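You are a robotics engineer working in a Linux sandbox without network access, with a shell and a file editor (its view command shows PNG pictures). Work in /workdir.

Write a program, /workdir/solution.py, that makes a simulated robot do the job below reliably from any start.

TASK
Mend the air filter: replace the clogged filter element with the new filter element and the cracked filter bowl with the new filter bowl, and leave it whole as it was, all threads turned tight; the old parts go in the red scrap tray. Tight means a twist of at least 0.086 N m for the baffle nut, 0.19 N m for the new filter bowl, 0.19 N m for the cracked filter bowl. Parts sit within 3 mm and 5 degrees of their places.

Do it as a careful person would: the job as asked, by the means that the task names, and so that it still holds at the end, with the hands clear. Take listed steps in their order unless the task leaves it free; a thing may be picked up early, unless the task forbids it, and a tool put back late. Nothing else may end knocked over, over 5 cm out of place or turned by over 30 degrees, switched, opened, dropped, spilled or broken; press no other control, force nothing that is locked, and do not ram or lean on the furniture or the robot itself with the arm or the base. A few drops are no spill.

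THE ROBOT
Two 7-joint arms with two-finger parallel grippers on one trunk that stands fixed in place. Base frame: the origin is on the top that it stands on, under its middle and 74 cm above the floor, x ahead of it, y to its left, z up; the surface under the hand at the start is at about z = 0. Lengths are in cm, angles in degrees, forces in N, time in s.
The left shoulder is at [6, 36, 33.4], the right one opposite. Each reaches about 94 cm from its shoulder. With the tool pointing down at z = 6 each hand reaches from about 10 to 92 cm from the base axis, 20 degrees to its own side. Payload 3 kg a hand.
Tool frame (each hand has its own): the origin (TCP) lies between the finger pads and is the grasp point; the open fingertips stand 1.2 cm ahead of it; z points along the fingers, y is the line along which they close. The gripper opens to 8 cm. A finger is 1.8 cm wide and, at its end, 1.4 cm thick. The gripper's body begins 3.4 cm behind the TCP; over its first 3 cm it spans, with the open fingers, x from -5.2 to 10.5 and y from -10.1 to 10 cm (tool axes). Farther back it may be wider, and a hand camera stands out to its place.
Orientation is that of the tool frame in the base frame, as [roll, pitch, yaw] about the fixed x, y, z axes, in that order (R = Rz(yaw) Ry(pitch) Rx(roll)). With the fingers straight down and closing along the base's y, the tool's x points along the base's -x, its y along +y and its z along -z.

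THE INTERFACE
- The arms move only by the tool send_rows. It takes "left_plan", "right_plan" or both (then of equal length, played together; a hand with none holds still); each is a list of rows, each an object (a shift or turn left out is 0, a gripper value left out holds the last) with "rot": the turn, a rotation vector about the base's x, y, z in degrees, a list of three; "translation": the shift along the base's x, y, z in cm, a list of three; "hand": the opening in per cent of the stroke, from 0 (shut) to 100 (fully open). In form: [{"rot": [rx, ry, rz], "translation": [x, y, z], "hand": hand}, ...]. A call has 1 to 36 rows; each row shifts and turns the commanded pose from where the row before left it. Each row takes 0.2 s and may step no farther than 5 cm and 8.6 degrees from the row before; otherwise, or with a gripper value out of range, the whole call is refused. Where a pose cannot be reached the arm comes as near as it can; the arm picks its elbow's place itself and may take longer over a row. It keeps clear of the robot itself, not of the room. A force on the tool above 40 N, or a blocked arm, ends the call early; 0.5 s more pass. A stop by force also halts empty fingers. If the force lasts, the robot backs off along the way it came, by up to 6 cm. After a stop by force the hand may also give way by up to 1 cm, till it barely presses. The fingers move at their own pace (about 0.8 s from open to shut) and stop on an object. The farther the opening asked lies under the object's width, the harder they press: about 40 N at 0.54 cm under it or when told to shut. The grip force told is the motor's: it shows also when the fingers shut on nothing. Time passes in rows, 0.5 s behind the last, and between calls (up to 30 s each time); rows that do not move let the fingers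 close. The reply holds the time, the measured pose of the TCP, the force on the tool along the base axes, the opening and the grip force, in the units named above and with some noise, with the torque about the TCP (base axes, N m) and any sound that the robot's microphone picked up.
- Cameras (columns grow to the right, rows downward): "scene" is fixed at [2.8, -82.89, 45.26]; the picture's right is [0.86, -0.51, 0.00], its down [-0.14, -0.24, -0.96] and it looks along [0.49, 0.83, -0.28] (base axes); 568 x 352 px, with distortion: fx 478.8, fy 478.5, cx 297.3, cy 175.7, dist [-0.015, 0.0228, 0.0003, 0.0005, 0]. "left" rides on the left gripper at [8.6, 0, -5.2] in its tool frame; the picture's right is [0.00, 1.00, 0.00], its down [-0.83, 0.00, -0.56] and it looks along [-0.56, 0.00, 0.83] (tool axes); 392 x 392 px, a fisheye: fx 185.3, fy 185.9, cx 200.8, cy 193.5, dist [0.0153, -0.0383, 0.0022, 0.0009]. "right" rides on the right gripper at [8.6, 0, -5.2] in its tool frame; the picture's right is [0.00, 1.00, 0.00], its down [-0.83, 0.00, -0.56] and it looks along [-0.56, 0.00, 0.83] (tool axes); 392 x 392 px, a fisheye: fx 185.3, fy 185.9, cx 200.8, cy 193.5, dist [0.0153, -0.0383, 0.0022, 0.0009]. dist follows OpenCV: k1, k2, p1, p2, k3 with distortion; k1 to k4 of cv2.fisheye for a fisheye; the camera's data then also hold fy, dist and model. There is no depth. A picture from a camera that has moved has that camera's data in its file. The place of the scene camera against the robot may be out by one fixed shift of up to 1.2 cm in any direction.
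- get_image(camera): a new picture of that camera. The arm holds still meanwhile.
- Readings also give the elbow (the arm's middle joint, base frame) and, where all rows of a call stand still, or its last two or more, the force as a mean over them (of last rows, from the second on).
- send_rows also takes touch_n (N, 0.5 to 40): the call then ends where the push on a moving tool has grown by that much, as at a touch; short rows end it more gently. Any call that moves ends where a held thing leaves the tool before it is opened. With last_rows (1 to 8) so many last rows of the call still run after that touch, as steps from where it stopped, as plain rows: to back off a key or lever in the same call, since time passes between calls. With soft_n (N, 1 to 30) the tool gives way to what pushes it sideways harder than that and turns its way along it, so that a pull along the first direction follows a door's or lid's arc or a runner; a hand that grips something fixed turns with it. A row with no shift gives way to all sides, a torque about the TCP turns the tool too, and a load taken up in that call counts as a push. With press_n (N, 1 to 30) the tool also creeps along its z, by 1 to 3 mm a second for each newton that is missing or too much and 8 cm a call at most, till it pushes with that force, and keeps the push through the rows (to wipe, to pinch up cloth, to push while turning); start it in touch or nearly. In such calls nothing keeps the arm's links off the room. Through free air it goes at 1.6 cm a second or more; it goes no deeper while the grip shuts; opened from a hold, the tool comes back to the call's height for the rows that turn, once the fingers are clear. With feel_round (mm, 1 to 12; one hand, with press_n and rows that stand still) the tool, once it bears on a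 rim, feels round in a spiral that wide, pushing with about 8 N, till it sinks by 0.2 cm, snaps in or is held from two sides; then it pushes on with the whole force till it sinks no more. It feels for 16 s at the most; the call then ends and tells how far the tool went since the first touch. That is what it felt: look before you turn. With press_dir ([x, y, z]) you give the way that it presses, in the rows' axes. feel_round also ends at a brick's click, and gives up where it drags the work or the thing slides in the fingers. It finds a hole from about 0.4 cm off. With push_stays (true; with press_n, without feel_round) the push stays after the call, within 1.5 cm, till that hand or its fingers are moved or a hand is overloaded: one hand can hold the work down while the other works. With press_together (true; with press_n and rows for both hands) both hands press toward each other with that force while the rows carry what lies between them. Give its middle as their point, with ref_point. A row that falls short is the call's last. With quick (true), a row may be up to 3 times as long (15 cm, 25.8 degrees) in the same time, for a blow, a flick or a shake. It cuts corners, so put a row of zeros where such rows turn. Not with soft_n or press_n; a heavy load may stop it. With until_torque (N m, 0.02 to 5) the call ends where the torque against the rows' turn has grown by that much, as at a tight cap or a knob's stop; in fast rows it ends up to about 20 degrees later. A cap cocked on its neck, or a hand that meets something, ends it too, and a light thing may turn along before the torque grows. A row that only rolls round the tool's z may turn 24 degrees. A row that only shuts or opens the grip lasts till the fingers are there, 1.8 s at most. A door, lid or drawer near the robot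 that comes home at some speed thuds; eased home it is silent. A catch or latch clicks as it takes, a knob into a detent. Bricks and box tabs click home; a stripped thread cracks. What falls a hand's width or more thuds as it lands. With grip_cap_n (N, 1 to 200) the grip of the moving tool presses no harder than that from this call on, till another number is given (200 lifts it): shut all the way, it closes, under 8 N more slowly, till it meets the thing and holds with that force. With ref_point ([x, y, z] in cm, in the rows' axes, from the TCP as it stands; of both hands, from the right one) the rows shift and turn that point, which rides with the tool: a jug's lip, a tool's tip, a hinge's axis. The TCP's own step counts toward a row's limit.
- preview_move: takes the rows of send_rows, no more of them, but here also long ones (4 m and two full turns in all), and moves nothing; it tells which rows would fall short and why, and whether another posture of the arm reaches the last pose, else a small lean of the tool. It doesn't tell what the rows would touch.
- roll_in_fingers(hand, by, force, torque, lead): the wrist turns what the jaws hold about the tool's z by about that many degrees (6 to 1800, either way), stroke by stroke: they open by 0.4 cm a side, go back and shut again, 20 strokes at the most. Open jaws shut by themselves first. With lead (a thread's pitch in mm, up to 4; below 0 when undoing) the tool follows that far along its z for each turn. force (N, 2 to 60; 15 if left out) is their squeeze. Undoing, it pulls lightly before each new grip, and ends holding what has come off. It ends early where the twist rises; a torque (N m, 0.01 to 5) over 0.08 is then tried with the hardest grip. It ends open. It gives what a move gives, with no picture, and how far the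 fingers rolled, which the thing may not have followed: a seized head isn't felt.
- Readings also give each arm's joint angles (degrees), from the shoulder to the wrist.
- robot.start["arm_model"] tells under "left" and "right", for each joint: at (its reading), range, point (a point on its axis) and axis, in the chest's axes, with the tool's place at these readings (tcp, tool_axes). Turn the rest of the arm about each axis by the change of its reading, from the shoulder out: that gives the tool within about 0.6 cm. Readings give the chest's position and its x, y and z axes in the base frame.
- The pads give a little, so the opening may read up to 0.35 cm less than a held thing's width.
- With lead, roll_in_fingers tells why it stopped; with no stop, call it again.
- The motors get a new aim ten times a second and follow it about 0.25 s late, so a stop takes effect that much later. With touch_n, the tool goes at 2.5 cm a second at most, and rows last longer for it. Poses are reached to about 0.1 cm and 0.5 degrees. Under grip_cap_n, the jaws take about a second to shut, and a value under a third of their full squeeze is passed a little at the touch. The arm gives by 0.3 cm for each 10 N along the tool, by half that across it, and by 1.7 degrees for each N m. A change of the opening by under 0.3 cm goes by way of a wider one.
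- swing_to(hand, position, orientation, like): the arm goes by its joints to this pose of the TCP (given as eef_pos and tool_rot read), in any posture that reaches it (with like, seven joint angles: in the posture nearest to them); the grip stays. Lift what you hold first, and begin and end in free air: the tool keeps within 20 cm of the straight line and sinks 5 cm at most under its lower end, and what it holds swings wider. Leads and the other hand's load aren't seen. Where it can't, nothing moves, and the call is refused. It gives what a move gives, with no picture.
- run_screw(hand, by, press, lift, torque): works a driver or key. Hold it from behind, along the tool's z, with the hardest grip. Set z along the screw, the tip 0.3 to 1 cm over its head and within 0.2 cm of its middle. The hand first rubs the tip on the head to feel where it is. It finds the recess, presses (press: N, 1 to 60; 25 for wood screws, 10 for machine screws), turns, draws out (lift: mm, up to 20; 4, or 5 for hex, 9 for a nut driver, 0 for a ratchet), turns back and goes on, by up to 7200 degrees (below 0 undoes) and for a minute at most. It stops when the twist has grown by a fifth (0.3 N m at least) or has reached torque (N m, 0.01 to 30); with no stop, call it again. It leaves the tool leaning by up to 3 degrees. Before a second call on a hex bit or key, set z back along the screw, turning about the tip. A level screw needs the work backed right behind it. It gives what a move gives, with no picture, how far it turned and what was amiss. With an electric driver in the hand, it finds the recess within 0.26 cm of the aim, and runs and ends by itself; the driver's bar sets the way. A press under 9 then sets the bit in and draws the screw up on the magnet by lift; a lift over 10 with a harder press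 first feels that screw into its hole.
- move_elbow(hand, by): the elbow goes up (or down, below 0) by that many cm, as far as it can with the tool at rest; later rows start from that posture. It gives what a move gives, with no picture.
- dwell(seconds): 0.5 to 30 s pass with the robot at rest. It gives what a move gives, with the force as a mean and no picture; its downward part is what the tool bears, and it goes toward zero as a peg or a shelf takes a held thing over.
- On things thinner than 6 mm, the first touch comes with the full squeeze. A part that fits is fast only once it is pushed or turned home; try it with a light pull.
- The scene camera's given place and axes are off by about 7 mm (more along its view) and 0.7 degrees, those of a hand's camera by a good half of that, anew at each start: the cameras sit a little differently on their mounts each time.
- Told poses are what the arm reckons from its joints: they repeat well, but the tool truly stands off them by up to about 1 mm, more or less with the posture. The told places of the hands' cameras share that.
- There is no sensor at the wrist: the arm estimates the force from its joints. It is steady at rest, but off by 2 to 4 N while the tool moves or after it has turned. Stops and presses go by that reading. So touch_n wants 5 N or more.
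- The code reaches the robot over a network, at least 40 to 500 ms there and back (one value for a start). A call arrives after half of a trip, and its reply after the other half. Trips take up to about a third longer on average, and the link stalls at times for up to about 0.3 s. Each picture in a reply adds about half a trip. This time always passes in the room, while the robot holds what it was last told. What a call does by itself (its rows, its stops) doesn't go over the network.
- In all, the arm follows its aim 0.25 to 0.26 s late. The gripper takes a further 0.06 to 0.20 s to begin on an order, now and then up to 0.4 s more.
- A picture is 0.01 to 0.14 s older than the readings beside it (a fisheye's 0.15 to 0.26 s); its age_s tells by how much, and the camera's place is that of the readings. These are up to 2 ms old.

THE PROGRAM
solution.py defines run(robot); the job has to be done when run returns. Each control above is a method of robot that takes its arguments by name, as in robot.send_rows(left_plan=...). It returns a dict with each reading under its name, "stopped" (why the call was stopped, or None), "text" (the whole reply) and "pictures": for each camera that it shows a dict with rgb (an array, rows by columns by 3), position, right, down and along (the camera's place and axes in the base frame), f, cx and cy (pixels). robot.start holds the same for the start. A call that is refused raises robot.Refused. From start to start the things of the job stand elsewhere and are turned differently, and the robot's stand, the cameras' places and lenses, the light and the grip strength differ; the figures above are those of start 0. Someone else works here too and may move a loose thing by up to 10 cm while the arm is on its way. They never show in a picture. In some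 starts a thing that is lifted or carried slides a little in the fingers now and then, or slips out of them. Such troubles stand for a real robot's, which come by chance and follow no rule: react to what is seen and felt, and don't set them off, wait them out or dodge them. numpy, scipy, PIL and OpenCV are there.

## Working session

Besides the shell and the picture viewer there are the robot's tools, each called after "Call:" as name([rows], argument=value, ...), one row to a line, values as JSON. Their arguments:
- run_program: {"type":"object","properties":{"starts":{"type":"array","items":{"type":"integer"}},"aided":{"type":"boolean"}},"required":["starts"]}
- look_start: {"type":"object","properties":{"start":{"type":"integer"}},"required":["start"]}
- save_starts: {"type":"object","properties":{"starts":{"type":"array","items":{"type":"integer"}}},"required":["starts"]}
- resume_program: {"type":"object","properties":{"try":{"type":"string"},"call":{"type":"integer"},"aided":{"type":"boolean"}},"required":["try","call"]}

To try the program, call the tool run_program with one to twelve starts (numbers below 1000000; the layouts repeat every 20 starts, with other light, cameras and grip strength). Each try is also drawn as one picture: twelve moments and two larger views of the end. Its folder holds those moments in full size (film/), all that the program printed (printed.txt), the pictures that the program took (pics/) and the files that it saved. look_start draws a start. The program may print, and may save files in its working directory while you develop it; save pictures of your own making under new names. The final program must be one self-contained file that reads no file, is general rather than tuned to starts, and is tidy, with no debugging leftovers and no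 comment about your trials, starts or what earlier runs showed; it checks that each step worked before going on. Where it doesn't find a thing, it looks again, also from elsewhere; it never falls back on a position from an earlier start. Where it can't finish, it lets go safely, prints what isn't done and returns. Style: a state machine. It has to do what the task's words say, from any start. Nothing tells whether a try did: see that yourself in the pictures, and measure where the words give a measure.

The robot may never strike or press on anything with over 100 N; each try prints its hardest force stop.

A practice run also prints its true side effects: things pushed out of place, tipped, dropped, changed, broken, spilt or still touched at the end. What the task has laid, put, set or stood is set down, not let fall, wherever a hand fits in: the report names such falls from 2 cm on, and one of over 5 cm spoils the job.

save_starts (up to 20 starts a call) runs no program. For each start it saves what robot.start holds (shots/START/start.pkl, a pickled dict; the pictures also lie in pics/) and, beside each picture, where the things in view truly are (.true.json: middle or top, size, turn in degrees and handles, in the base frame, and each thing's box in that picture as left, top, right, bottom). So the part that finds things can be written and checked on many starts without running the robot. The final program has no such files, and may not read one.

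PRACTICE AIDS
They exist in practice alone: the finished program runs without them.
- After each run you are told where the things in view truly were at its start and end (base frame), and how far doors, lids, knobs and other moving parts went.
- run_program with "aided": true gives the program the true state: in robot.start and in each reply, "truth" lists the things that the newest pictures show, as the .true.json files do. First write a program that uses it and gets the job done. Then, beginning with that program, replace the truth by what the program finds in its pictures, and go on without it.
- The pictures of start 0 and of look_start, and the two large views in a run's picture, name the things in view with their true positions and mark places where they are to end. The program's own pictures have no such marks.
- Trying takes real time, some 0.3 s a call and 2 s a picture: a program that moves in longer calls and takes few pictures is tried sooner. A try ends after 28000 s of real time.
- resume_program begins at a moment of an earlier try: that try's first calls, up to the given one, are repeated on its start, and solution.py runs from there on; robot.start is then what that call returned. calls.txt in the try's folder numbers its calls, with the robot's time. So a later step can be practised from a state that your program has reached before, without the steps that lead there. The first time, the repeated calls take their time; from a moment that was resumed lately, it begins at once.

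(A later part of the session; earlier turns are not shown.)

Call:
run_program(starts=[108,114,116,118,119,111,112,115,105,103,117,102], aided=true)

```text
start 108: the program ran to its end; ended at 249 s after 154 calls; force stops 0; side effects: none; picture: runs/021_start108/film.png
truly, at the start (base frame, cm): new filter element middle [9.3, 1.1, 1.6], turned 29.0 degrees; new filter bowl middle [32.4, -0.2, 4.3], turned 167.0 degrees; cracked filter bowl middle [17.0, 16.0, 13.3], turned -90.0 degrees; red scrap tray top [17.0, -15.0, 0.4], turned -90.0 degrees; leaflet middle [47.4, 24.0, 13.3], turned -92.0 degrees
truly, at the end (base frame, cm): new filter element middle [9.3, 1.1, 1.6], turned 29.0 degrees; baffle nut middle [36.1, -16.0, 0.8], turned -174.0 degrees; new filter bowl middle [32.4, -0.2, 4.3], turned 167.0 degrees; clogged filter element middle [17.0, -19.5, 2.0], turned -90.0 degrees; cracked filter bowl middle [19.6, -11.3, 4.7], turned 91.0 degrees; red scrap tray top [17.0, -15.0, 0.4], turned -90.0 degrees; red scrap tray middle [17.0, -15.0, 1.3], turned -90.0 degrees
^cb:r(90,-15) vTR(20,-11) ^bn:r(180,0) vTA(36,-16) ^ce:l(-75,-30) vTA(44,-12) ^ce:l(-90,0) vTR(17,-20) Trouble: there is no way for the arm
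recover give_up Not done: [('SEAT', 'new filter element'), ('START_THREAD', 'baffle nut'), ('TIGHTEN', 'baffle nut'), ('START_THREAD', 'new filter bowl'), ('TIGHTEN', 'new filter bowl')]

start 114: the program ran to its end; ended at 533 s after 365 calls; force stops 0; side effects: none; picture: runs/021_start114/film.png
truly, at the start (base frame, cm): new filter element middle [1.5, 10.1, 1.6], turned 51.0 degrees; new filter bowl middle [18.1, -2.0, 4.3], turned 71.0 degrees; cracked filter bowl middle [17.0, 11.0, 13.3], turned -90.0 degrees; red scrap tray top [17.0, -20.0, 0.4], turned -90.0 degrees; leaflet middle [45.0, 14.6, 13.3], turned -79.0 degrees
truly, at the end (base frame, cm): new filter element middle [1.5, 10.1, 1.6], turned 51.0 degrees; baffle nut middle [36.0, -20.0, 0.8], turned 1.0 degrees; new filter bowl middle [18.1, -2.0, 4.3], turned 71.0 degrees; clogged filter element middle [44.0, -24.0, 1.6], turned -90.0 degrees; cracked filter bowl middle [18.4, -18.3, 4.7], turned 151.0 degrees; red scrap tray top [17.0, -20.0, 0.4], turned -90.0 degrees; red scrap tray middle [17.0, -20.0, 1.3], turned -90.0 degrees; leaflet middle [45.0, 14.6, 13.3], turned -79.0 degrees
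^cb:l(-75,-15) vTR(18,-18) ^bn:r(180,0) vTA(36,-20) ^ce:r(90,0) vTA(44,-24) ^ce:r(90,0) vTA(44,-24) ^ce:r(90,0) vTA(44,-24) ^ce:r(90,0) vTA(44,-24) ^ce:r(90,0) vTA(44,-24) ^ce:r(90,0) vTA(44,-24) give_up Not done: [('SCRAP', 'clogged filter element'), ('SEAT', 'new filter element'), ('START_THREAD', 'baffle nut'), ('TIGHTEN', 'baffle nut'), ('START_THREAD', 'new filter bowl'), ('TIGHTEN', 'new filter bowl')]

start 116: the program ran to its end; ended at 529 s after 357 calls; force stops 0; side effects: none; picture: runs/021_start116/film.png
truly, at the start (base frame, cm): new filter element middle [15.9, -3.4, 1.6], turned 117.0 degrees; new filter bowl middle [24.1, 4.2, 4.3], turned 30.0 degrees; cracked filter bowl middle [12.0, 6.0, 13.3], turned -90.0 degrees; red scrap tray top [7.7, -17.3, 0.4], turned 91.0 degrees; leaflet middle [40.8, 7.4, 13.3], turned -84.0 degrees
truly, at the end (base frame, cm): new filter element middle [15.9, -3.4, 1.6], turned 117.0 degrees; baffle nut middle [18.1, 23.9, 0.8], turned 20.0 degrees; new filter bowl middle [24.1, 4.2, 4.3], turned 30.0 degrees; clogged filter element middle [23.9, -8.0, 1.6], turned -120.0 degrees; cracked filter bowl middle [9.0, -15.4, 4.7], turned 105.0 degrees; red scrap tray top [7.7, -17.3, 0.4], turned 91.0 degrees; red scrap tray middle [7.7, -17.3, 1.3], turned 91.0 degrees; leaflet middle [40.8, 7.4, 13.3], turned -84.0 degrees
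^cb:l(-105,0) vTR(9,-15) ^bn:r(180,0) vTA(18,24) ^ce:r(75,0) vTA(24,-8) ^ce:r(45,0) vTA(24,-8) ^ce:r(45,0) vTA(24,-8) ^ce:r(45,0) vTA(24,-8) ^ce:r(45,0) vTA(24,-8) ^ce:r(45,0) vTA(24,-8) give_up Not done: [('SCRAP', 'clogged filter element'), ('SEAT', 'new filter element'), ('START_THREAD', 'baffle nut'), ('TIGHTEN', 'baffle nut'), ('START_THREAD', 'new filter bowl'), ('TIGHTEN', 'new filter bowl')]

start 118: the program ran to its end; ended at 244 s after 125 calls; force stops 0; side effects: none; picture: runs/021_start118/film.png
truly, at the start (base frame, cm): new filter element middle [26.4, -4.1, 1.6], turned 177.0 degrees; new filter bowl middle [9.0, 4.6, 4.3], turned 130.0 degrees; cracked filter bowl middle [22.0, 11.0, 13.3], turned -90.0 degrees; red scrap tray top [22.0, -20.0, 0.4], turned -90.0 degrees; leaflet middle [48.0, 22.6, 13.3], turned -93.0 degrees
truly, at the end (base frame, cm): baffle nut middle [42.0, -12.0, 0.8], turned 5.0 degrees; new filter bowl middle [9.0, 4.6, 4.3], turned 130.0 degrees; clogged filter element middle [20.2, -24.6, 2.0], turned 0.0 degrees; cracked filter bowl middle [24.6, -16.4, 4.7], turned 46.0 degrees; red scrap tray top [22.0, -20.0, 0.4], turned -90.0 degrees; red scrap tray middle [22.0, -20.0, 1.3], turned -90.0 degrees
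^cb:r(90,-15) vTR(25,-16) ^bn:r(180,0) vTA(42,-12) ^ce:l(-180,15) vTR(20,-25) Trouble: there is no way for the arm
recover give_up Not done: [('SEAT', 'new filter element'), ('START_THREAD', 'baffle nut'), ('TIGHTEN', 'baffle nut'), ('START_THREAD', 'new filter bowl'), ('TIGHTEN', 'new filter bowl')]

start 119: the program ran to its end; ended at 481 s after 250 calls; force stops 0; side effects: none; picture: runs/021_start119/film.png
truly, at the start (base frame, cm): new filter element middle [8.7, 20.1, 1.6], turned 64.0 degrees; new filter bowl middle [34.1, 1.2, 4.3], turned 35.0 degrees; cracked filter bowl middle [22.0, 16.0, 13.3], turned -90.0 degrees; red scrap tray top [16.8, -1.8, 0.4], turned -109.0 degrees; leaflet middle [49.5, 19.7, 13.3], turned -92.0 degrees
truly, at the end (base frame, cm): new filter element middle [22.0, 16.0, 12.0], turned 35.0 degrees; baffle nut middle [22.0, 16.0, 14.4], turned -11.0 degrees; new filter bowl middle [22.0, 16.0, 13.3], turned 82.0 degrees; clogged filter element middle [16.6, 3.0, 2.0], turned -120.0 degrees; cracked filter bowl middle [17.5, -4.0, 4.7], turned 46.0 degrees; red scrap tray top [16.8, -1.8, 0.4], turned -109.0 degrees; red scrap tray middle [16.8, -1.8, 1.3], turned -109.0 degrees; leaflet middle [49.5, 19.7, 13.3], turned -92.0 degrees
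^cb:r(180,0) vTR(17,-4) ^bn:r(180,0) vTA(32,-14) ^ce:r(90,0) vTR(17,3) ^ne:r(120,15) vTA(44,-16) ^ne:r(180,0) vFI(22,16) ^bn:r(180,0) ^nb:r(-45,0) inspect

start 111: the program ran to its end; ended at 556 s after 300 calls; force stops 0; side effects: none; picture: runs/021_start111/film.png
truly, at the start (base frame, cm): new filter element middle [31.5, 7.6, 1.6], turned -15.0 degrees; new filter bowl middle [12.5, 10.0, 4.3], turned -5.0 degrees; cracked filter bowl middle [22.0, 6.0, 13.3], turned -90.0 degrees; red scrap tray top [22.0, -25.0, 0.4], turned -90.0 degrees; leaflet middle [49.7, -2.9, 13.3], turned -97.0 degrees
truly, at the end (base frame, cm): new filter element middle [31.5, 7.6, 1.6], turned -15.0 degrees; baffle nut middle [38.0, 30.0, 0.8], turned 5.0 degrees; new filter bowl middle [12.5, 10.0, 4.3], turned -5.0 degrees; clogged filter element middle [32.1, 22.0, 1.6], turned -90.0 degrees; cracked filter bowl middle [23.3, -23.3, 4.7], turned 91.0 degrees; red scrap tray top [22.0, -25.0, 0.4], turned -90.0 degrees; leaflet middle [49.7, -2.9, 13.3], turned -97.0 degrees
^cb:l(-90,0) vTR(23,-23) ^bn:r(180,0) vTA(38,30) ^ce:r(90,0) vTA(32,22) ^ce:r(90,0) vTA(32,22) ^ce:r(90,0) vTA(32,22) ^ce:r(90,0) vTA(32,22) ^ce:r(90,0) vTA(32,22) ^ce:r(90,0) vTA(32,22) give_up Not done: [('SCRAP', 'clogged filter element'), ('SEAT', 'new filter element'), ('START_THREAD', 'baffle nut'), ('TIGHTEN', 'baffle nut'), ('START_THREAD', 'new filter bowl'), ('TIGHTEN', 'new filter bowl')]

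start 112: the program ran to its end; ended at 498 s after 219 calls; force stops 0; side effects: none; picture: runs/021_start112/film.png
truly, at the start (base frame, cm): new filter element middle [22.4, 19.5, 1.6], turned 171.0 degrees; new filter bowl middle [33.9, 33.3, 4.3], turned -178.0 degrees; cracked filter bowl middle [32.0, 21.0, 13.3], turned -90.0 degrees; red scrap tray top [32.0, -10.0, 0.4], turned -90.0 degrees; leaflet middle [58.1, 31.0, 13.3], turned -111.0 degrees
truly, at the end (base frame, cm): new filter element middle [32.0, 21.0, 12.0], turned -114.0 degrees; baffle nut middle [32.0, 21.0, 14.4], turned -8.0 degrees; new filter bowl middle [32.0, 21.0, 13.3], turned -39.0 degrees; clogged filter element middle [33.7, -14.6, 2.0], turned -105.0 degrees; cracked filter bowl middle [30.7, -8.2, 4.7], turned 1.0 degrees; red scrap tray top [32.0, -10.0, 0.4], turned -90.0 degrees; red scrap tray middle [32.0, -10.0, 1.3], turned -90.0 degrees
^cb:r(180,0) vTR(31,-8) ^bn:r(180,0) vTA(22,6) ^ce:r(90,0) vTR(34,-15) ^ne:r(15,15) vTA(48,-2) ^ne:r(180,0) vFI(32,21) ^bn:r(180,0) ^nb:r(225,0) inspect

start 115: the program ran to its end; ended at 555 s after 219 calls; force stops 0; side effects: none; picture: runs/021_start115/film.png
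truly, at the start (base frame, cm): new filter element middle [37.0, 2.8, 1.6], turned 5.0 degrees; new filter bowl middle [37.7, -4.5, 4.3], turned -104.0 degrees; cracked filter bowl middle [27.0, 6.0, 13.3], turned -90.0 degrees; red scrap tray top [32.2, -19.7, 0.4], turned 103.0 degrees; leaflet middle [58.1, 18.1, 13.3], turned -81.0 degrees
truly, at the end (base frame, cm): new filter element middle [27.0, 6.0, 12.0], turned 65.0 degrees; baffle nut middle [27.0, 6.0, 14.4], turned -8.0 degrees; new filter bowl middle [27.0, 6.0, 13.3], turned 154.0 degrees; clogged filter element middle [34.9, -23.7, 2.0], turned -90.0 degrees; cracked filter bowl middle [34.0, -15.6, 4.7], turned 179.0 degrees; red scrap tray top [32.2, -19.7, 0.4], turned 103.0 degrees; red scrap tray middle [32.2, -19.7, 1.3], turned 103.0 degrees; leaflet middle [58.1, 18.1, 13.3], turned -81.0 degrees
^cb:r(180,0) vTR(34,-16) ^bn:r(180,0) vTA(36,22) ^ce:r(90,0) vTR(35,-24) ^ne:r(30,-45) vTA(52,-20) ^ne:r(180,0) vFI(27,6) ^bn:r(180,0) ^nb:r(105,0) inspect

start 105: the program ran to its end; ended at 524 s after 205 calls; force stops 0; side effects: none; picture: runs/021_start105/film.png
truly, at the start (base frame, cm): new filter element middle [47.5, -17.5, 1.6], turned -129.0 degrees; new filter bowl middle [9.8, -2.9, 4.3], turned 68.0 degrees; cracked filter bowl middle [32.0, 6.0, 13.3], turned -90.0 degrees; red scrap tray top [32.0, -25.0, 0.4], turned -90.0 degrees; leaflet middle [50.3, 13.9, 13.3], turned -102.0 degrees; red scrap tray middle [32.0, -25.0, 1.3], turned -90.0 degrees
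truly, at the end (base frame, cm): new filter element middle [32.0, 6.0, 12.0], turned -129.0 degrees; baffle nut middle [32.0, 6.0, 14.4], turned -178.0 degrees; new filter bowl middle [32.0, 6.0, 13.3], turned -139.0 degrees; clogged filter element middle [28.5, -27.3, 2.0], turned 180.0 degrees; cracked filter bowl middle [34.5, -21.5, 4.7], turned 0.0 degrees; red scrap tray top [32.0, -25.0, 0.4], turned -90.0 degrees; leaflet middle [50.3, 13.9, 13.3], turned -102.0 degrees; red scrap tray middle [32.0, -25.0, 1.3], turned -90.0 degrees
^cb:r(180,0) vTR(35,-21) ^bn:r(180,0) vTA(32,28) ^ce:l(-90,0) vTR(28,-27) ^ne:r(75,0) vFI(32,6) ^bn:r(180,0) ### SLID p028 held baffle nut  [32.0, 6.0, 16.1] yaw -171.0 tilt 0 z [15.3, 17.0] INHAND [-0.05  0.02  0.47]
### SLID p029 held baffle nut  [32.0, 6.0, 15.0] yaw -171.0 tilt 0 z [14.2, 15.8] INHAND [-0.08 -0.01  0.46]
^nb:r(210,0) inspect

start 103: the program ran to its end; ended at 197 s after 98 calls; force stops 0; side effects: none; picture: runs/021_start103/film.png
truly, at the start (base frame, cm): new filter element middle [11.5, 2.6, 1.6], turned -126.0 degrees; new filter bowl middle [37.6, 7.8, 4.3], turned 154.0 degrees; cracked filter bowl middle [27.0, 11.0, 13.3], turned -90.0 degrees; red scrap tray top [38.6, -12.3, 0.4], turned 100.0 degrees; leaflet middle [57.2, 22.7, 13.3], turned -86.0 degrees; red scrap tray middle [38.6, -12.3, 1.3], turned 100.0 degrees
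truly, at the end (base frame, cm): new filter element middle [11.5, 2.6, 1.6], turned -126.0 degrees; baffle nut middle [36.0, 28.0, 0.8], turned 5.0 degrees; new filter bowl middle [37.6, 7.8, 4.3], turned 154.0 degrees; clogged filter element middle [27.0, 11.0, 12.0], turned -90.0 degrees; cracked filter bowl middle [40.2, -14.0, 4.7], turned 1.0 degrees; red scrap tray top [38.6, -12.3, 0.4], turned 100.0 degrees; red scrap tray middle [38.6, -12.3, 1.3], turned 100.0 degrees
^cb:r(180,0) ### SLID p011 put cracked filter bowl  [40.2, -14.1, 8.7] yaw 1.0 tilt 0 z [4.4, 13.1] INHAND [0.17 0.03 0.02]
vTR(40,-14) ^bn:r(180,0)   85  184.7 r n7 [36.03, 28.06, 3.36] yaw 90 tilt 0 F [2.4, -0.7, -1.1] Tz -0.15 w 0.0 0.1 {'touch_n': 8.0} STOP stopped in row 7 (right hand): the held thing left the tool; the commanded pose is now the measured one 
Trouble: the baffle nut has left the fingers
recover ### MOVED baffle nut [26.98 11.02 14.59] [36. 28.  0.]
search give_up Not done: [('SET_ASIDE', 'baffle nut'), ('SCRAP', 'clogged filter element'), ('SEAT', 'new filter element'), ('START_THREAD', 'baffle nut'), ('TIGHTEN', 'baffle nut'), ('START_THREAD', 'new filter bowl'), ('TIGHTEN', 'new filter bowl')]

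start 117: the program ran to its end; ended at 291 s after 124 calls; force stops 0; side effects: none; picture: runs/021_start117/film.png
truly, at the start (base frame, cm): new filter element middle [34.1, 18.9, 1.6], turned 99.0 degrees; new filter bowl middle [28.0, -6.7, 4.3], turned 22.0 degrees; cracked filter bowl middle [27.0, 11.0, 13.3], turned -90.0 degrees; red scrap tray top [27.0, -20.0, 0.4], turned -90.0 degrees; leaflet middle [50.8, 18.7, 13.3], turned -92.0 degrees
truly, at the end (base frame, cm): new filter element middle [37.9, 11.2, 1.6], turned 97.0 degrees; baffle nut middle [46.0, -16.0, 0.8], turned 2.0 degrees; new filter bowl middle [28.0, -6.7, 4.3], turned 22.0 degrees; clogged filter element middle [25.3, -15.5, 2.0], turned -105.0 degrees; cracked filter bowl middle [28.2, -21.8, 4.7], turned 90.0 degrees; red scrap tray top [27.0, -20.0, 0.4], turned -90.0 degrees; leaflet middle [50.8, 18.7, 13.3], turned -92.0 degrees; red scrap tray middle [27.0, -20.0, 1.3], turned -90.0 degrees
^cb:l(-90,0) vTR(28,-22) ^bn:r(180,0) vTA(46,-16) ^ce:r(90,-15) vTR(25,-15) Trouble: the fingers missed the new filter element
recover give_up Not done: [('SEAT', 'new filter element'), ('START_THREAD', 'baffle nut'), ('TIGHTEN', 'baffle nut'), ('START_THREAD', 'new filter bowl'), ('TIGHTEN', 'new filter bowl')]

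start 102: the program ran to its end; ended at 532 s after 207 calls; force stops 0; side effects: none; picture: runs/021_start102/film.png
truly, at the start (base frame, cm): new filter element middle [26.3, 0.2, 1.6], turned 36.0 degrees; new filter bowl middle [17.1, -0.6, 4.3], turned -5.0 degrees; cracked filter bowl middle [32.0, 11.0, 13.3], turned -90.0 degrees; red scrap tray top [32.0, -20.0, 0.4], turned -90.0 degrees; leaflet middle [53.6, 13.9, 13.3], turned -75.0 degrees; red scrap tray middle [32.0, -20.0, 1.3], turned -90.0 degrees
truly, at the end (base frame, cm): new filter element middle [32.0, 11.0, 12.0], turned 36.0 degrees; baffle nut middle [32.0, 11.0, 14.4], turned -8.0 degrees; new filter bowl middle [32.0, 11.0, 13.3], turned -92.0 degrees; clogged filter element middle [30.2, -24.4, 2.0], turned -75.0 degrees; cracked filter bowl middle [33.4, -18.1, 4.7], turned 1.0 degrees; red scrap tray top [32.0, -20.0, 0.4], turned -90.0 degrees; leaflet middle [53.6, 13.9, 13.3], turned -75.0 degrees; red scrap tray middle [32.0, -20.0, 1.3], turned -90.0 degrees
^cb:r(180,0) vTR(33,-18) ^bn:r(180,0) vTA(52,-22) ^ce:l(-90,0) vTR(30,-24) ^ne:r(45,0) vFI(32,11) ^bn:r(180,0) ^nb:r(90,0) inspect
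```

```bash
cd /workdir && for s in 108 118; do echo "--- $s"; grep -n -B14 "Trouble" runs/021_start$s/log.txt | cut -c1-250; done; for s in 114 111 116; do echo "--- $s"; grep "previews" runs/021_start$s/log.txt | cut -c1-250 | head -8; done
```

```text
--- 108
117- 141  237.5 l n2 [44.01, -12.12, 2.35] yaw -90 tilt 0 F [0.3, 0.5, -0.3] Tz 0.07 w 2.55 14.0 {'grip_cap_n': 15}  
118- 142 PIC p022 held clogged filter element  [44.0, -12.1, 1.6] yaw -105.0 tilt 0 z [0.0, 3.2] INHAND [-0.   -0.01  0.  ]
119- 143  238.8 l n3 [44.02, -12.12, 3.36] yaw -90 tilt 0 F [1.3, -0.4, -1.9] Tz 0.0 w 2.55 14.1   
120- 144  240.0 l n3 [43.92, -12.08, 11.44] yaw -90 tilt -0 F [0.1, 0.2, -1.2] Tz 0.13 w 2.55 14.0   
121- 146  242.6 l n9 [17.01, -19.49, 6.71] yaw -75 tilt -0 F [0.8, 0.2, -0.2] Tz 0.16 w 2.55 13.9   
122- 147 PIC p023 put clogged filter element  [17.0, -19.4, 6.0] yaw -90.0 tilt 0 z [4.3, 7.6] INHAND [ 0.07  0.01 -0.04]
123- 148  244.7 l n7 [17.02, -19.5, 3.55] yaw -75 tilt -0 F [-0.3, 2.1, 1.0] Tz 0.02 w 2.55 13.7 {'touch_n': 8.0}  
124- 149  246.6 l n6 [17.06, -19.53, 2.75] yaw -75 tilt -0 F [0.0, -0.6, -0.5] Tz -0.09 w 2.55 14.0 {'touch_n': 8.0}  
125- 150  247.6 l n1 [17.06, -19.52, 2.74] yaw -75 tilt -0 F [-0.1, -0.6, -1.4] Tz -0.08 w 3.77 0.0   
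126- 151  248.8 l n3 [16.98, -19.48, 11.53] yaw -75 tilt 0 F [0.7, -2.1, -2.3] Tz -0.08 w 3.77 0.0   
127- 152 PIC p024 look clogged filter element  [17.0, -19.5, 2.0] yaw -90.0 tilt 0 z [0.4, 3.6]
128-== scrap clogged filter element cpu 5
129-== seat new filter element cpu 5
130-== fetch new filter element cpu 5
131:Trouble: there is no way for the arm
--- 118
104- 112  229.0 l n2 [22.0, 11.07, 12.8] yaw 180 tilt 15 F [-0.4, 0.0, 0.7] Tz 0.17 w 2.58 13.0 {'grip_cap_n': 15}  
105- 113 PIC p018 held clogged filter element  [22.0, 11.0, 12.0] yaw -90.0 tilt 1 z [10.4, 13.6] INHAND [ 0.01  0.07 -0.  ]
106- 114  230.4 l n3 [21.97, 11.07, 13.82] yaw 180 tilt 15 F [0.0, -0.1, 0.8] Tz 0.02 w 2.58 13.9   
107- 115  231.5 l n2 [22.02, 11.12, 18.08] yaw 180 tilt 15 F [-0.4, -0.7, 0.8] Tz 0.05 w 2.58 14.3   
108- 117  236.7 l n17 [20.25, -24.54, 6.84] yaw -90 tilt 15 F [1.3, -0.3, 0.7] Tz 0.08 w 2.58 14.0   
109- 118 PIC p019 put clogged filter element  [20.2, -24.5, 6.0] yaw 0.0 tilt 0 z [4.4, 7.7] INHAND [ 0.06 -0.05  0.03]
110- 119  238.9 l n7 [20.25, -24.53, 3.53] yaw -90 tilt 15 F [-1.3, -0.1, 0.1] Tz 0.01 w 2.58 13.7 {'touch_n': 8.0}  
111- 120  240.8 l n6 [20.26, -24.58, 2.77] yaw -90 tilt 15 F [-0.3, -0.3, 1.6] Tz 0.03 w 2.58 13.7 {'touch_n': 8.0}  
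112- 121  241.8 l n1 [20.25, -24.54, 2.74] yaw -90 tilt 15 F [-0.2, 0.0, 0.5] Tz 0.08 w 3.78 0.1   
113- 122  243.0 l n3 [20.21, -24.48, 11.49] yaw -90 tilt 15 F [0.4, -1.3, -0.3] Tz -0.17 w 3.78 0.1   
114- 123 PIC p020 look clogged filter element  [20.2, -24.6, 2.0] yaw 0.0 tilt 0 z [0.4, 3.6]
115-== scrap clogged filter element cpu 4
116-== seat new filter element cpu 4
117-== fetch new filter element cpu 4
118:Trouble: there is no way for the arm
--- 114
      previews 6 failed 4: ther arm; short by 0.6 cm and 0.0 degrees; no clear posture reaches the last pose from here; it does with the tool turned by [0.0, 14.0, 4.0] degrees about the base axes)
      previews 13 failed 12:  arm; short by 1.6 cm and 0.0 degrees; no clear posture reaches the last pose from here; it does with the tool turned by [-10.0, -10.0, -4.0] degrees about the base axes)
      previews 13 failed 8: left hand would fall short: row 9, 10, 11 (row 9: the arm would meet the robot's body; short by 8.9 cm and 0.0 degrees; no clear posture reaches the last pose from here)
      previews 16 failed 12: eft hand would fall short: row 10, 11, 12 (row 10: the arm would meet the robot's body; short by 0.9 cm and 0.0 degrees; no clear posture reaches the last pose from here)
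      previews 18 failed 14: eft hand would fall short: row 10, 11, 12 (row 10: the arm would meet the robot's body; short by 0.9 cm and 0.0 degrees; no clear posture reaches the last pose from here)
      previews 18 failed 14: eft hand would fall short: row 10, 11, 12 (row 10: the arm would meet the robot's body; short by 0.9 cm and 0.0 degrees; no clear posture reaches the last pose from here)
      previews 15 failed 12: eft hand would fall short: row 10, 11, 12 (row 10: the arm would meet the robot's body; short by 0.9 cm and 0.0 degrees; no clear posture reaches the last pose from here)
      previews 18 failed 14: eft hand would fall short: row 10, 11, 12 (row 10: the arm would meet the robot's body; short by 0.9 cm and 0.0 degrees; no clear posture reaches the last pose from here)
--- 111
      previews 8 failed 6: left hand would fall short: row 9, 10, 11 (row 9: the arm would meet the other arm; short by 4.5 cm and 0.0 degrees; no clear posture reaches the last pose from here)
      previews 8 failed 6: left hand would fall short: row 10, 11, 12 (row 10: the arm would meet the other arm; short by 3.7 cm and 0.0 degrees; no clear posture reaches the last pose from here)
      previews 8 failed 6: left hand would fall short: row 10, 11, 12 (row 10: the arm would meet the other arm; short by 3.7 cm and 0.0 degrees; no clear posture reaches the last pose from here)
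      previews 8 failed 6: left hand would fall short: row 10, 11, 12 (row 10: the arm would meet the other arm; short by 3.7 cm and 0.0 degrees; no clear posture reaches the last pose from here)
      previews 8 failed 6: left hand would fall short: row 10, 11, 12 (row 10: the arm would meet the other arm; short by 3.7 cm and 0.0 degrees; no clear posture reaches the last pose from here)
      previews 8 failed 6: left hand would fall short: row 10, 11, 12 (row 10: the arm would meet the other arm; short by 3.7 cm and 0.0 degrees; no clear posture reaches the last pose from here)
--- 116
      previews 14 failed 12: her arm; short by 5.5 cm and 0.0 degrees; no clear posture reaches the last pose from here; it does with the tool turned by [-7.0, 13.0, 0.0] degrees about the base axes)
      previews 13 failed 12: her arm; short by 5.5 cm and 0.0 degrees; no clear posture reaches the last pose from here; it does with the tool turned by [-7.0, 13.0, 0.0] degrees about the base axes)
      previews 17 failed 11: er arm; short by 1.0 cm and 8.0 degrees; no clear posture reaches the last pose from here; it does with the tool turned by [-7.0, 0.0, -13.0] degrees about the base axes)
      previews 14 failed 10: body; short by 13.9 cm and 0.0 degrees; no clear posture reaches the last pose from here; it does with the tool turned by [-11.0, 0.0, -11.0] degrees about the base axes)
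      previews 12 failed 8: body; short by 13.9 cm and 0.0 degrees; no clear posture reaches the last pose from here; it does with the tool turned by [-11.0, 0.0, -11.0] degrees about the base axes)
      previews 14 failed 10: body; short by 13.9 cm and 0.0 degrees; no clear posture reaches the last pose from here; it does with the tool turned by [-11.0, 0.0, -11.0] degrees about the base axes)
      previews 12 failed 8: body; short by 13.9 cm and 0.0 degrees; no clear posture reaches the last pose from here; it does with the tool turned by [-11.0, 0.0, -11.0] degrees about the base axes)
      previews 12 failed 8: body; short by 13.9 cm and 0.0 degrees; no clear posture reaches the last pose from here; it does with the tool turned by [-11.0, 0.0, -11.0] degrees about the base axes)
```

```bash
cd /workdir && grep -B9 -A6 "Trouble" runs/021_start103/log.txt | cut -c1-200; grep -B9 "Trouble" runs/021_start117/log.txt | cut -c1-200;  grep -B8 -A14 "SLID p028" runs/021_start105/log.txt | cut -c1-200
```

```text
  77  175.1 r n19 [26.94, 11.02, 15.93] yaw -180 tilt -0 F [0.6, -1.7, 3.7] Tz -0.39 w 2.12 27.8 {'grip_cap_n': 30}  
  78  176.1 r n2 [26.94, 11.05, 16.29] yaw 180 tilt -0 F [0.1, -0.6, 3.5] Tz -0.45 w 2.12 27.8   
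  79 PIC p015 held baffle nut  [27.0, 11.0, 15.4] yaw 91.0 tilt 0 z [14.6, 16.2] INHAND [ 0.02  0.05 -0.01]
  80  177.5 r n3 [26.95, 11.0, 17.33] yaw 180 tilt -0 F [-0.3, -0.3, 2.2] Tz -0.4 w 2.12 27.3   
  81  178.3 r n1 [26.93, 11.03, 17.51] yaw 180 tilt -0 F [-1.6, -0.3, 1.3] Tz -0.35 w 2.12 27.9   
== set_aside baffle nut cpu 1
  83  182.6 r n17 [36.06, 28.08, 5.69] yaw 90 tilt 0 F [-2.7, 0.8, 2.4] Tz -0.18 w 2.12 27.6   
  84 PIC p016 put baffle nut  [36.0, 28.1, 4.8] yaw 1.0 tilt 0 z [4.0, 5.6] INHAND [-0.06  0.06 -0.01]
  85  184.7 r n7 [36.03, 28.06, 3.36] yaw 90 tilt 0 F [2.4, -0.7, -1.1] Tz -0.15 w 0.0 0.1 {'touch_n': 8.0} STOP stopped in row 7 (right hand): the held thing left the tool; the commanded pose is now 
Trouble: the baffle nut has left the fingers
== recover baffle nut cpu 1
  86 PIC p017 survey 
### MOVED baffle nut [26.98 11.02 14.59] [36. 28.  0.]
  87  186.3 r n1 [36.04, 28.06, 3.36] yaw 90 tilt 0 F [2.1, -1.4, -1.5] Tz -0.09 w 5.98 0.1   
  88  187.1 r n1 [36.05, 28.08, 7.32] yaw 90 tilt 0 F [2.2, -0.5, -1.5] Tz 0.2 w 5.98 0.1   
  89 PIC p018 survey 
 118 PIC p020 look clogged filter element  [25.3, -15.5, 2.0] yaw -105.0 tilt 0 z [0.4, 3.6]
== scrap clogged filter element cpu 4
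== seat new filter element cpu 4
== fetch new filter element cpu 4
 120  281.2 r n26 [34.06, 18.89, 11.47] yaw -135 tilt 0 F [-0.4, -0.2, 1.8] Tz 0.11 w 5.17 0.0   
 121 PIC p021 look new filter element  [34.1, 18.9, 1.6] yaw 99.0 tilt 0 z [0.0, 3.2]
 122  282.7 r n1 [34.07, 18.88, 11.51] yaw -135 tilt 0 F [-0.5, -1.5, 0.8] Tz 0.09 w 5.17 0.0   
 123  287.4 r n19 [34.14, 18.94, 2.47] yaw -135 tilt 0 F [0.4, -0.8, 1.1] Tz 0.05 w 5.17 0.0 {'touch_n': 8.0}  
 124  290.8 r n2 [34.12, 18.93, 2.41] yaw -135 tilt 0 F [-0.9, -0.9, -0.8] Tz 0.05 w 0.1 0.0 {'grip_cap_n': 15}  
Trouble: the fingers missed the new filter element
 135  297.2 r n2 [31.94, 27.99, 1.73] yaw 90 tilt 0 F [1.0, 1.0, 0.4] Tz 0.05 w 2.13 20.7 {'grip_cap_n': 22}  
 137  299.6 r n5 [31.92, 27.99, 1.73] yaw -180 tilt 0 F [2.4, 2.0, -1.1] Tz 0.08 w 4.63 0.1   
 138  302.0 r n2 [31.94, 27.99, 1.71] yaw 180 tilt 0 F [1.7, 1.8, -1.1] Tz 0.09 w 2.13 20.5 {'grip_cap_n': 22}  
 139 PIC p027 held baffle nut  [31.9, 28.0, 0.8] yaw -173.0 tilt 0 z [0.0, 1.6] INHAND [-0.04 -0.01  0.  ]
 140  303.6 r n3 [31.93, 28.0, 2.69] yaw 180 tilt 0 F [2.4, 1.8, -2.8] Tz 0.03 w 2.13 21.0   
 141  305.2 r n3 [31.95, 27.95, 11.56] yaw 180 tilt 0 F [1.3, 3.0, -0.6] Tz 0.01 w 2.13 20.3   
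== start_thread baffle nut cpu 3
 143  308.1 r n9 [32.05, 6.02, 17.48] yaw 180 tilt 0 F [2.9, 2.3, 3.0] Tz 0.13 w 2.13 20.3   
### SLID p028 held baffle nut  [32.0, 6.0, 16.1] yaw -171.0 tilt 0 z [15.3, 17.0] INHAND [-0.05  0.02  0.47]
 144 PIC p028 held baffle nut  [32.0, 6.0, 16.1] yaw -171.0 tilt 0 z [15.3, 17.0] INHAND [-0.05  0.02  0.47]
 145  309.6 r n2 [32.06, 6.03, 16.78] yaw -180 tilt 0 F [-0.5, -1.1, 0.4] Tz 0.08 w 2.13 20.1 {'touch_n': 8.0}  
 146  311.6 r n7 [32.08, 5.99, 16.37] yaw 180 tilt 0 F [1.2, 0.3, -0.3] Tz 0.04 w 2.13 20.3 {'touch_n': 8.0} STOP stopped in row 6 (right hand): the force on the tool changed by as much as was asked; 
### SLID p029 held baffle nut  [32.0, 6.0, 15.0] yaw -171.0 tilt 0 z [14.2, 15.8] INHAND [-0.08 -0.01  0.46]
 147 PIC p029 held baffle nut  [32.0, 6.0, 15.0] yaw -171.0 tilt 0 z [14.2, 15.8] INHAND [-0.08 -0.01  0.46]
 148  314.5 r n9 [32.05, 6.02, 16.1] yaw -0 tilt 0 F [-8.2, -4.7, 4.0] Tz -0.26 w 2.13 20.4   
 149  315.6 r n2 [32.05, 6.02, 16.11] yaw -0 tilt 0 F [-4.4, 0.8, -11.5] Tz -0.22 w 2.13 20.7   
 150  316.6 r n1 [32.05, 6.02, 16.1] yaw -0 tilt 0 F [-8.1, -4.2, 2.0] Tz -0.23 w 2.13 20.4   
 151  322.8 r n19 [32.08, 6.02, 15.85] yaw 0 tilt 0 F [-8.5, -2.0, -5.9] Tz -0.31 w 2.11 21.6 {'grip_cap_n': 22}  
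 152  328.5 r n19 [32.06, 6.02, 15.81] yaw -0 tilt 0 F [-8.2, -0.8, -5.1] Tz -0.35 w 2.13 20.3 {'grip_cap_n': 22}  
 153  334.2 r n19 [32.08, 6.02, 15.76] yaw -0 tilt -0 F [-6.1, -1.2, -5.3] Tz -0.4 w 2.13 21.3 {'grip_cap_n': 22}  
 154  340.1 r n19 [32.07, 6.0, 15.69] yaw -0 tilt -0 F [-8.4, -1.9, -5.0] Tz -0.12 w 2.11 21.5 {'grip_cap_n': 22}  
 155  345.9 r n19 [32.07, 6.0, 15.64] yaw -0 tilt 0 F [-7.3, -2.1, -5.3] Tz -0.35 w 2.11 21.4 {'grip_cap_n': 22}  
 156  351.7 r n19 [32.04, 6.01, 15.58] yaw -0 tilt 0 F [-5.6, -1.4, -3.8] Tz -0.4 w 2.11 21.5 {'grip_cap_n': 22}  
```

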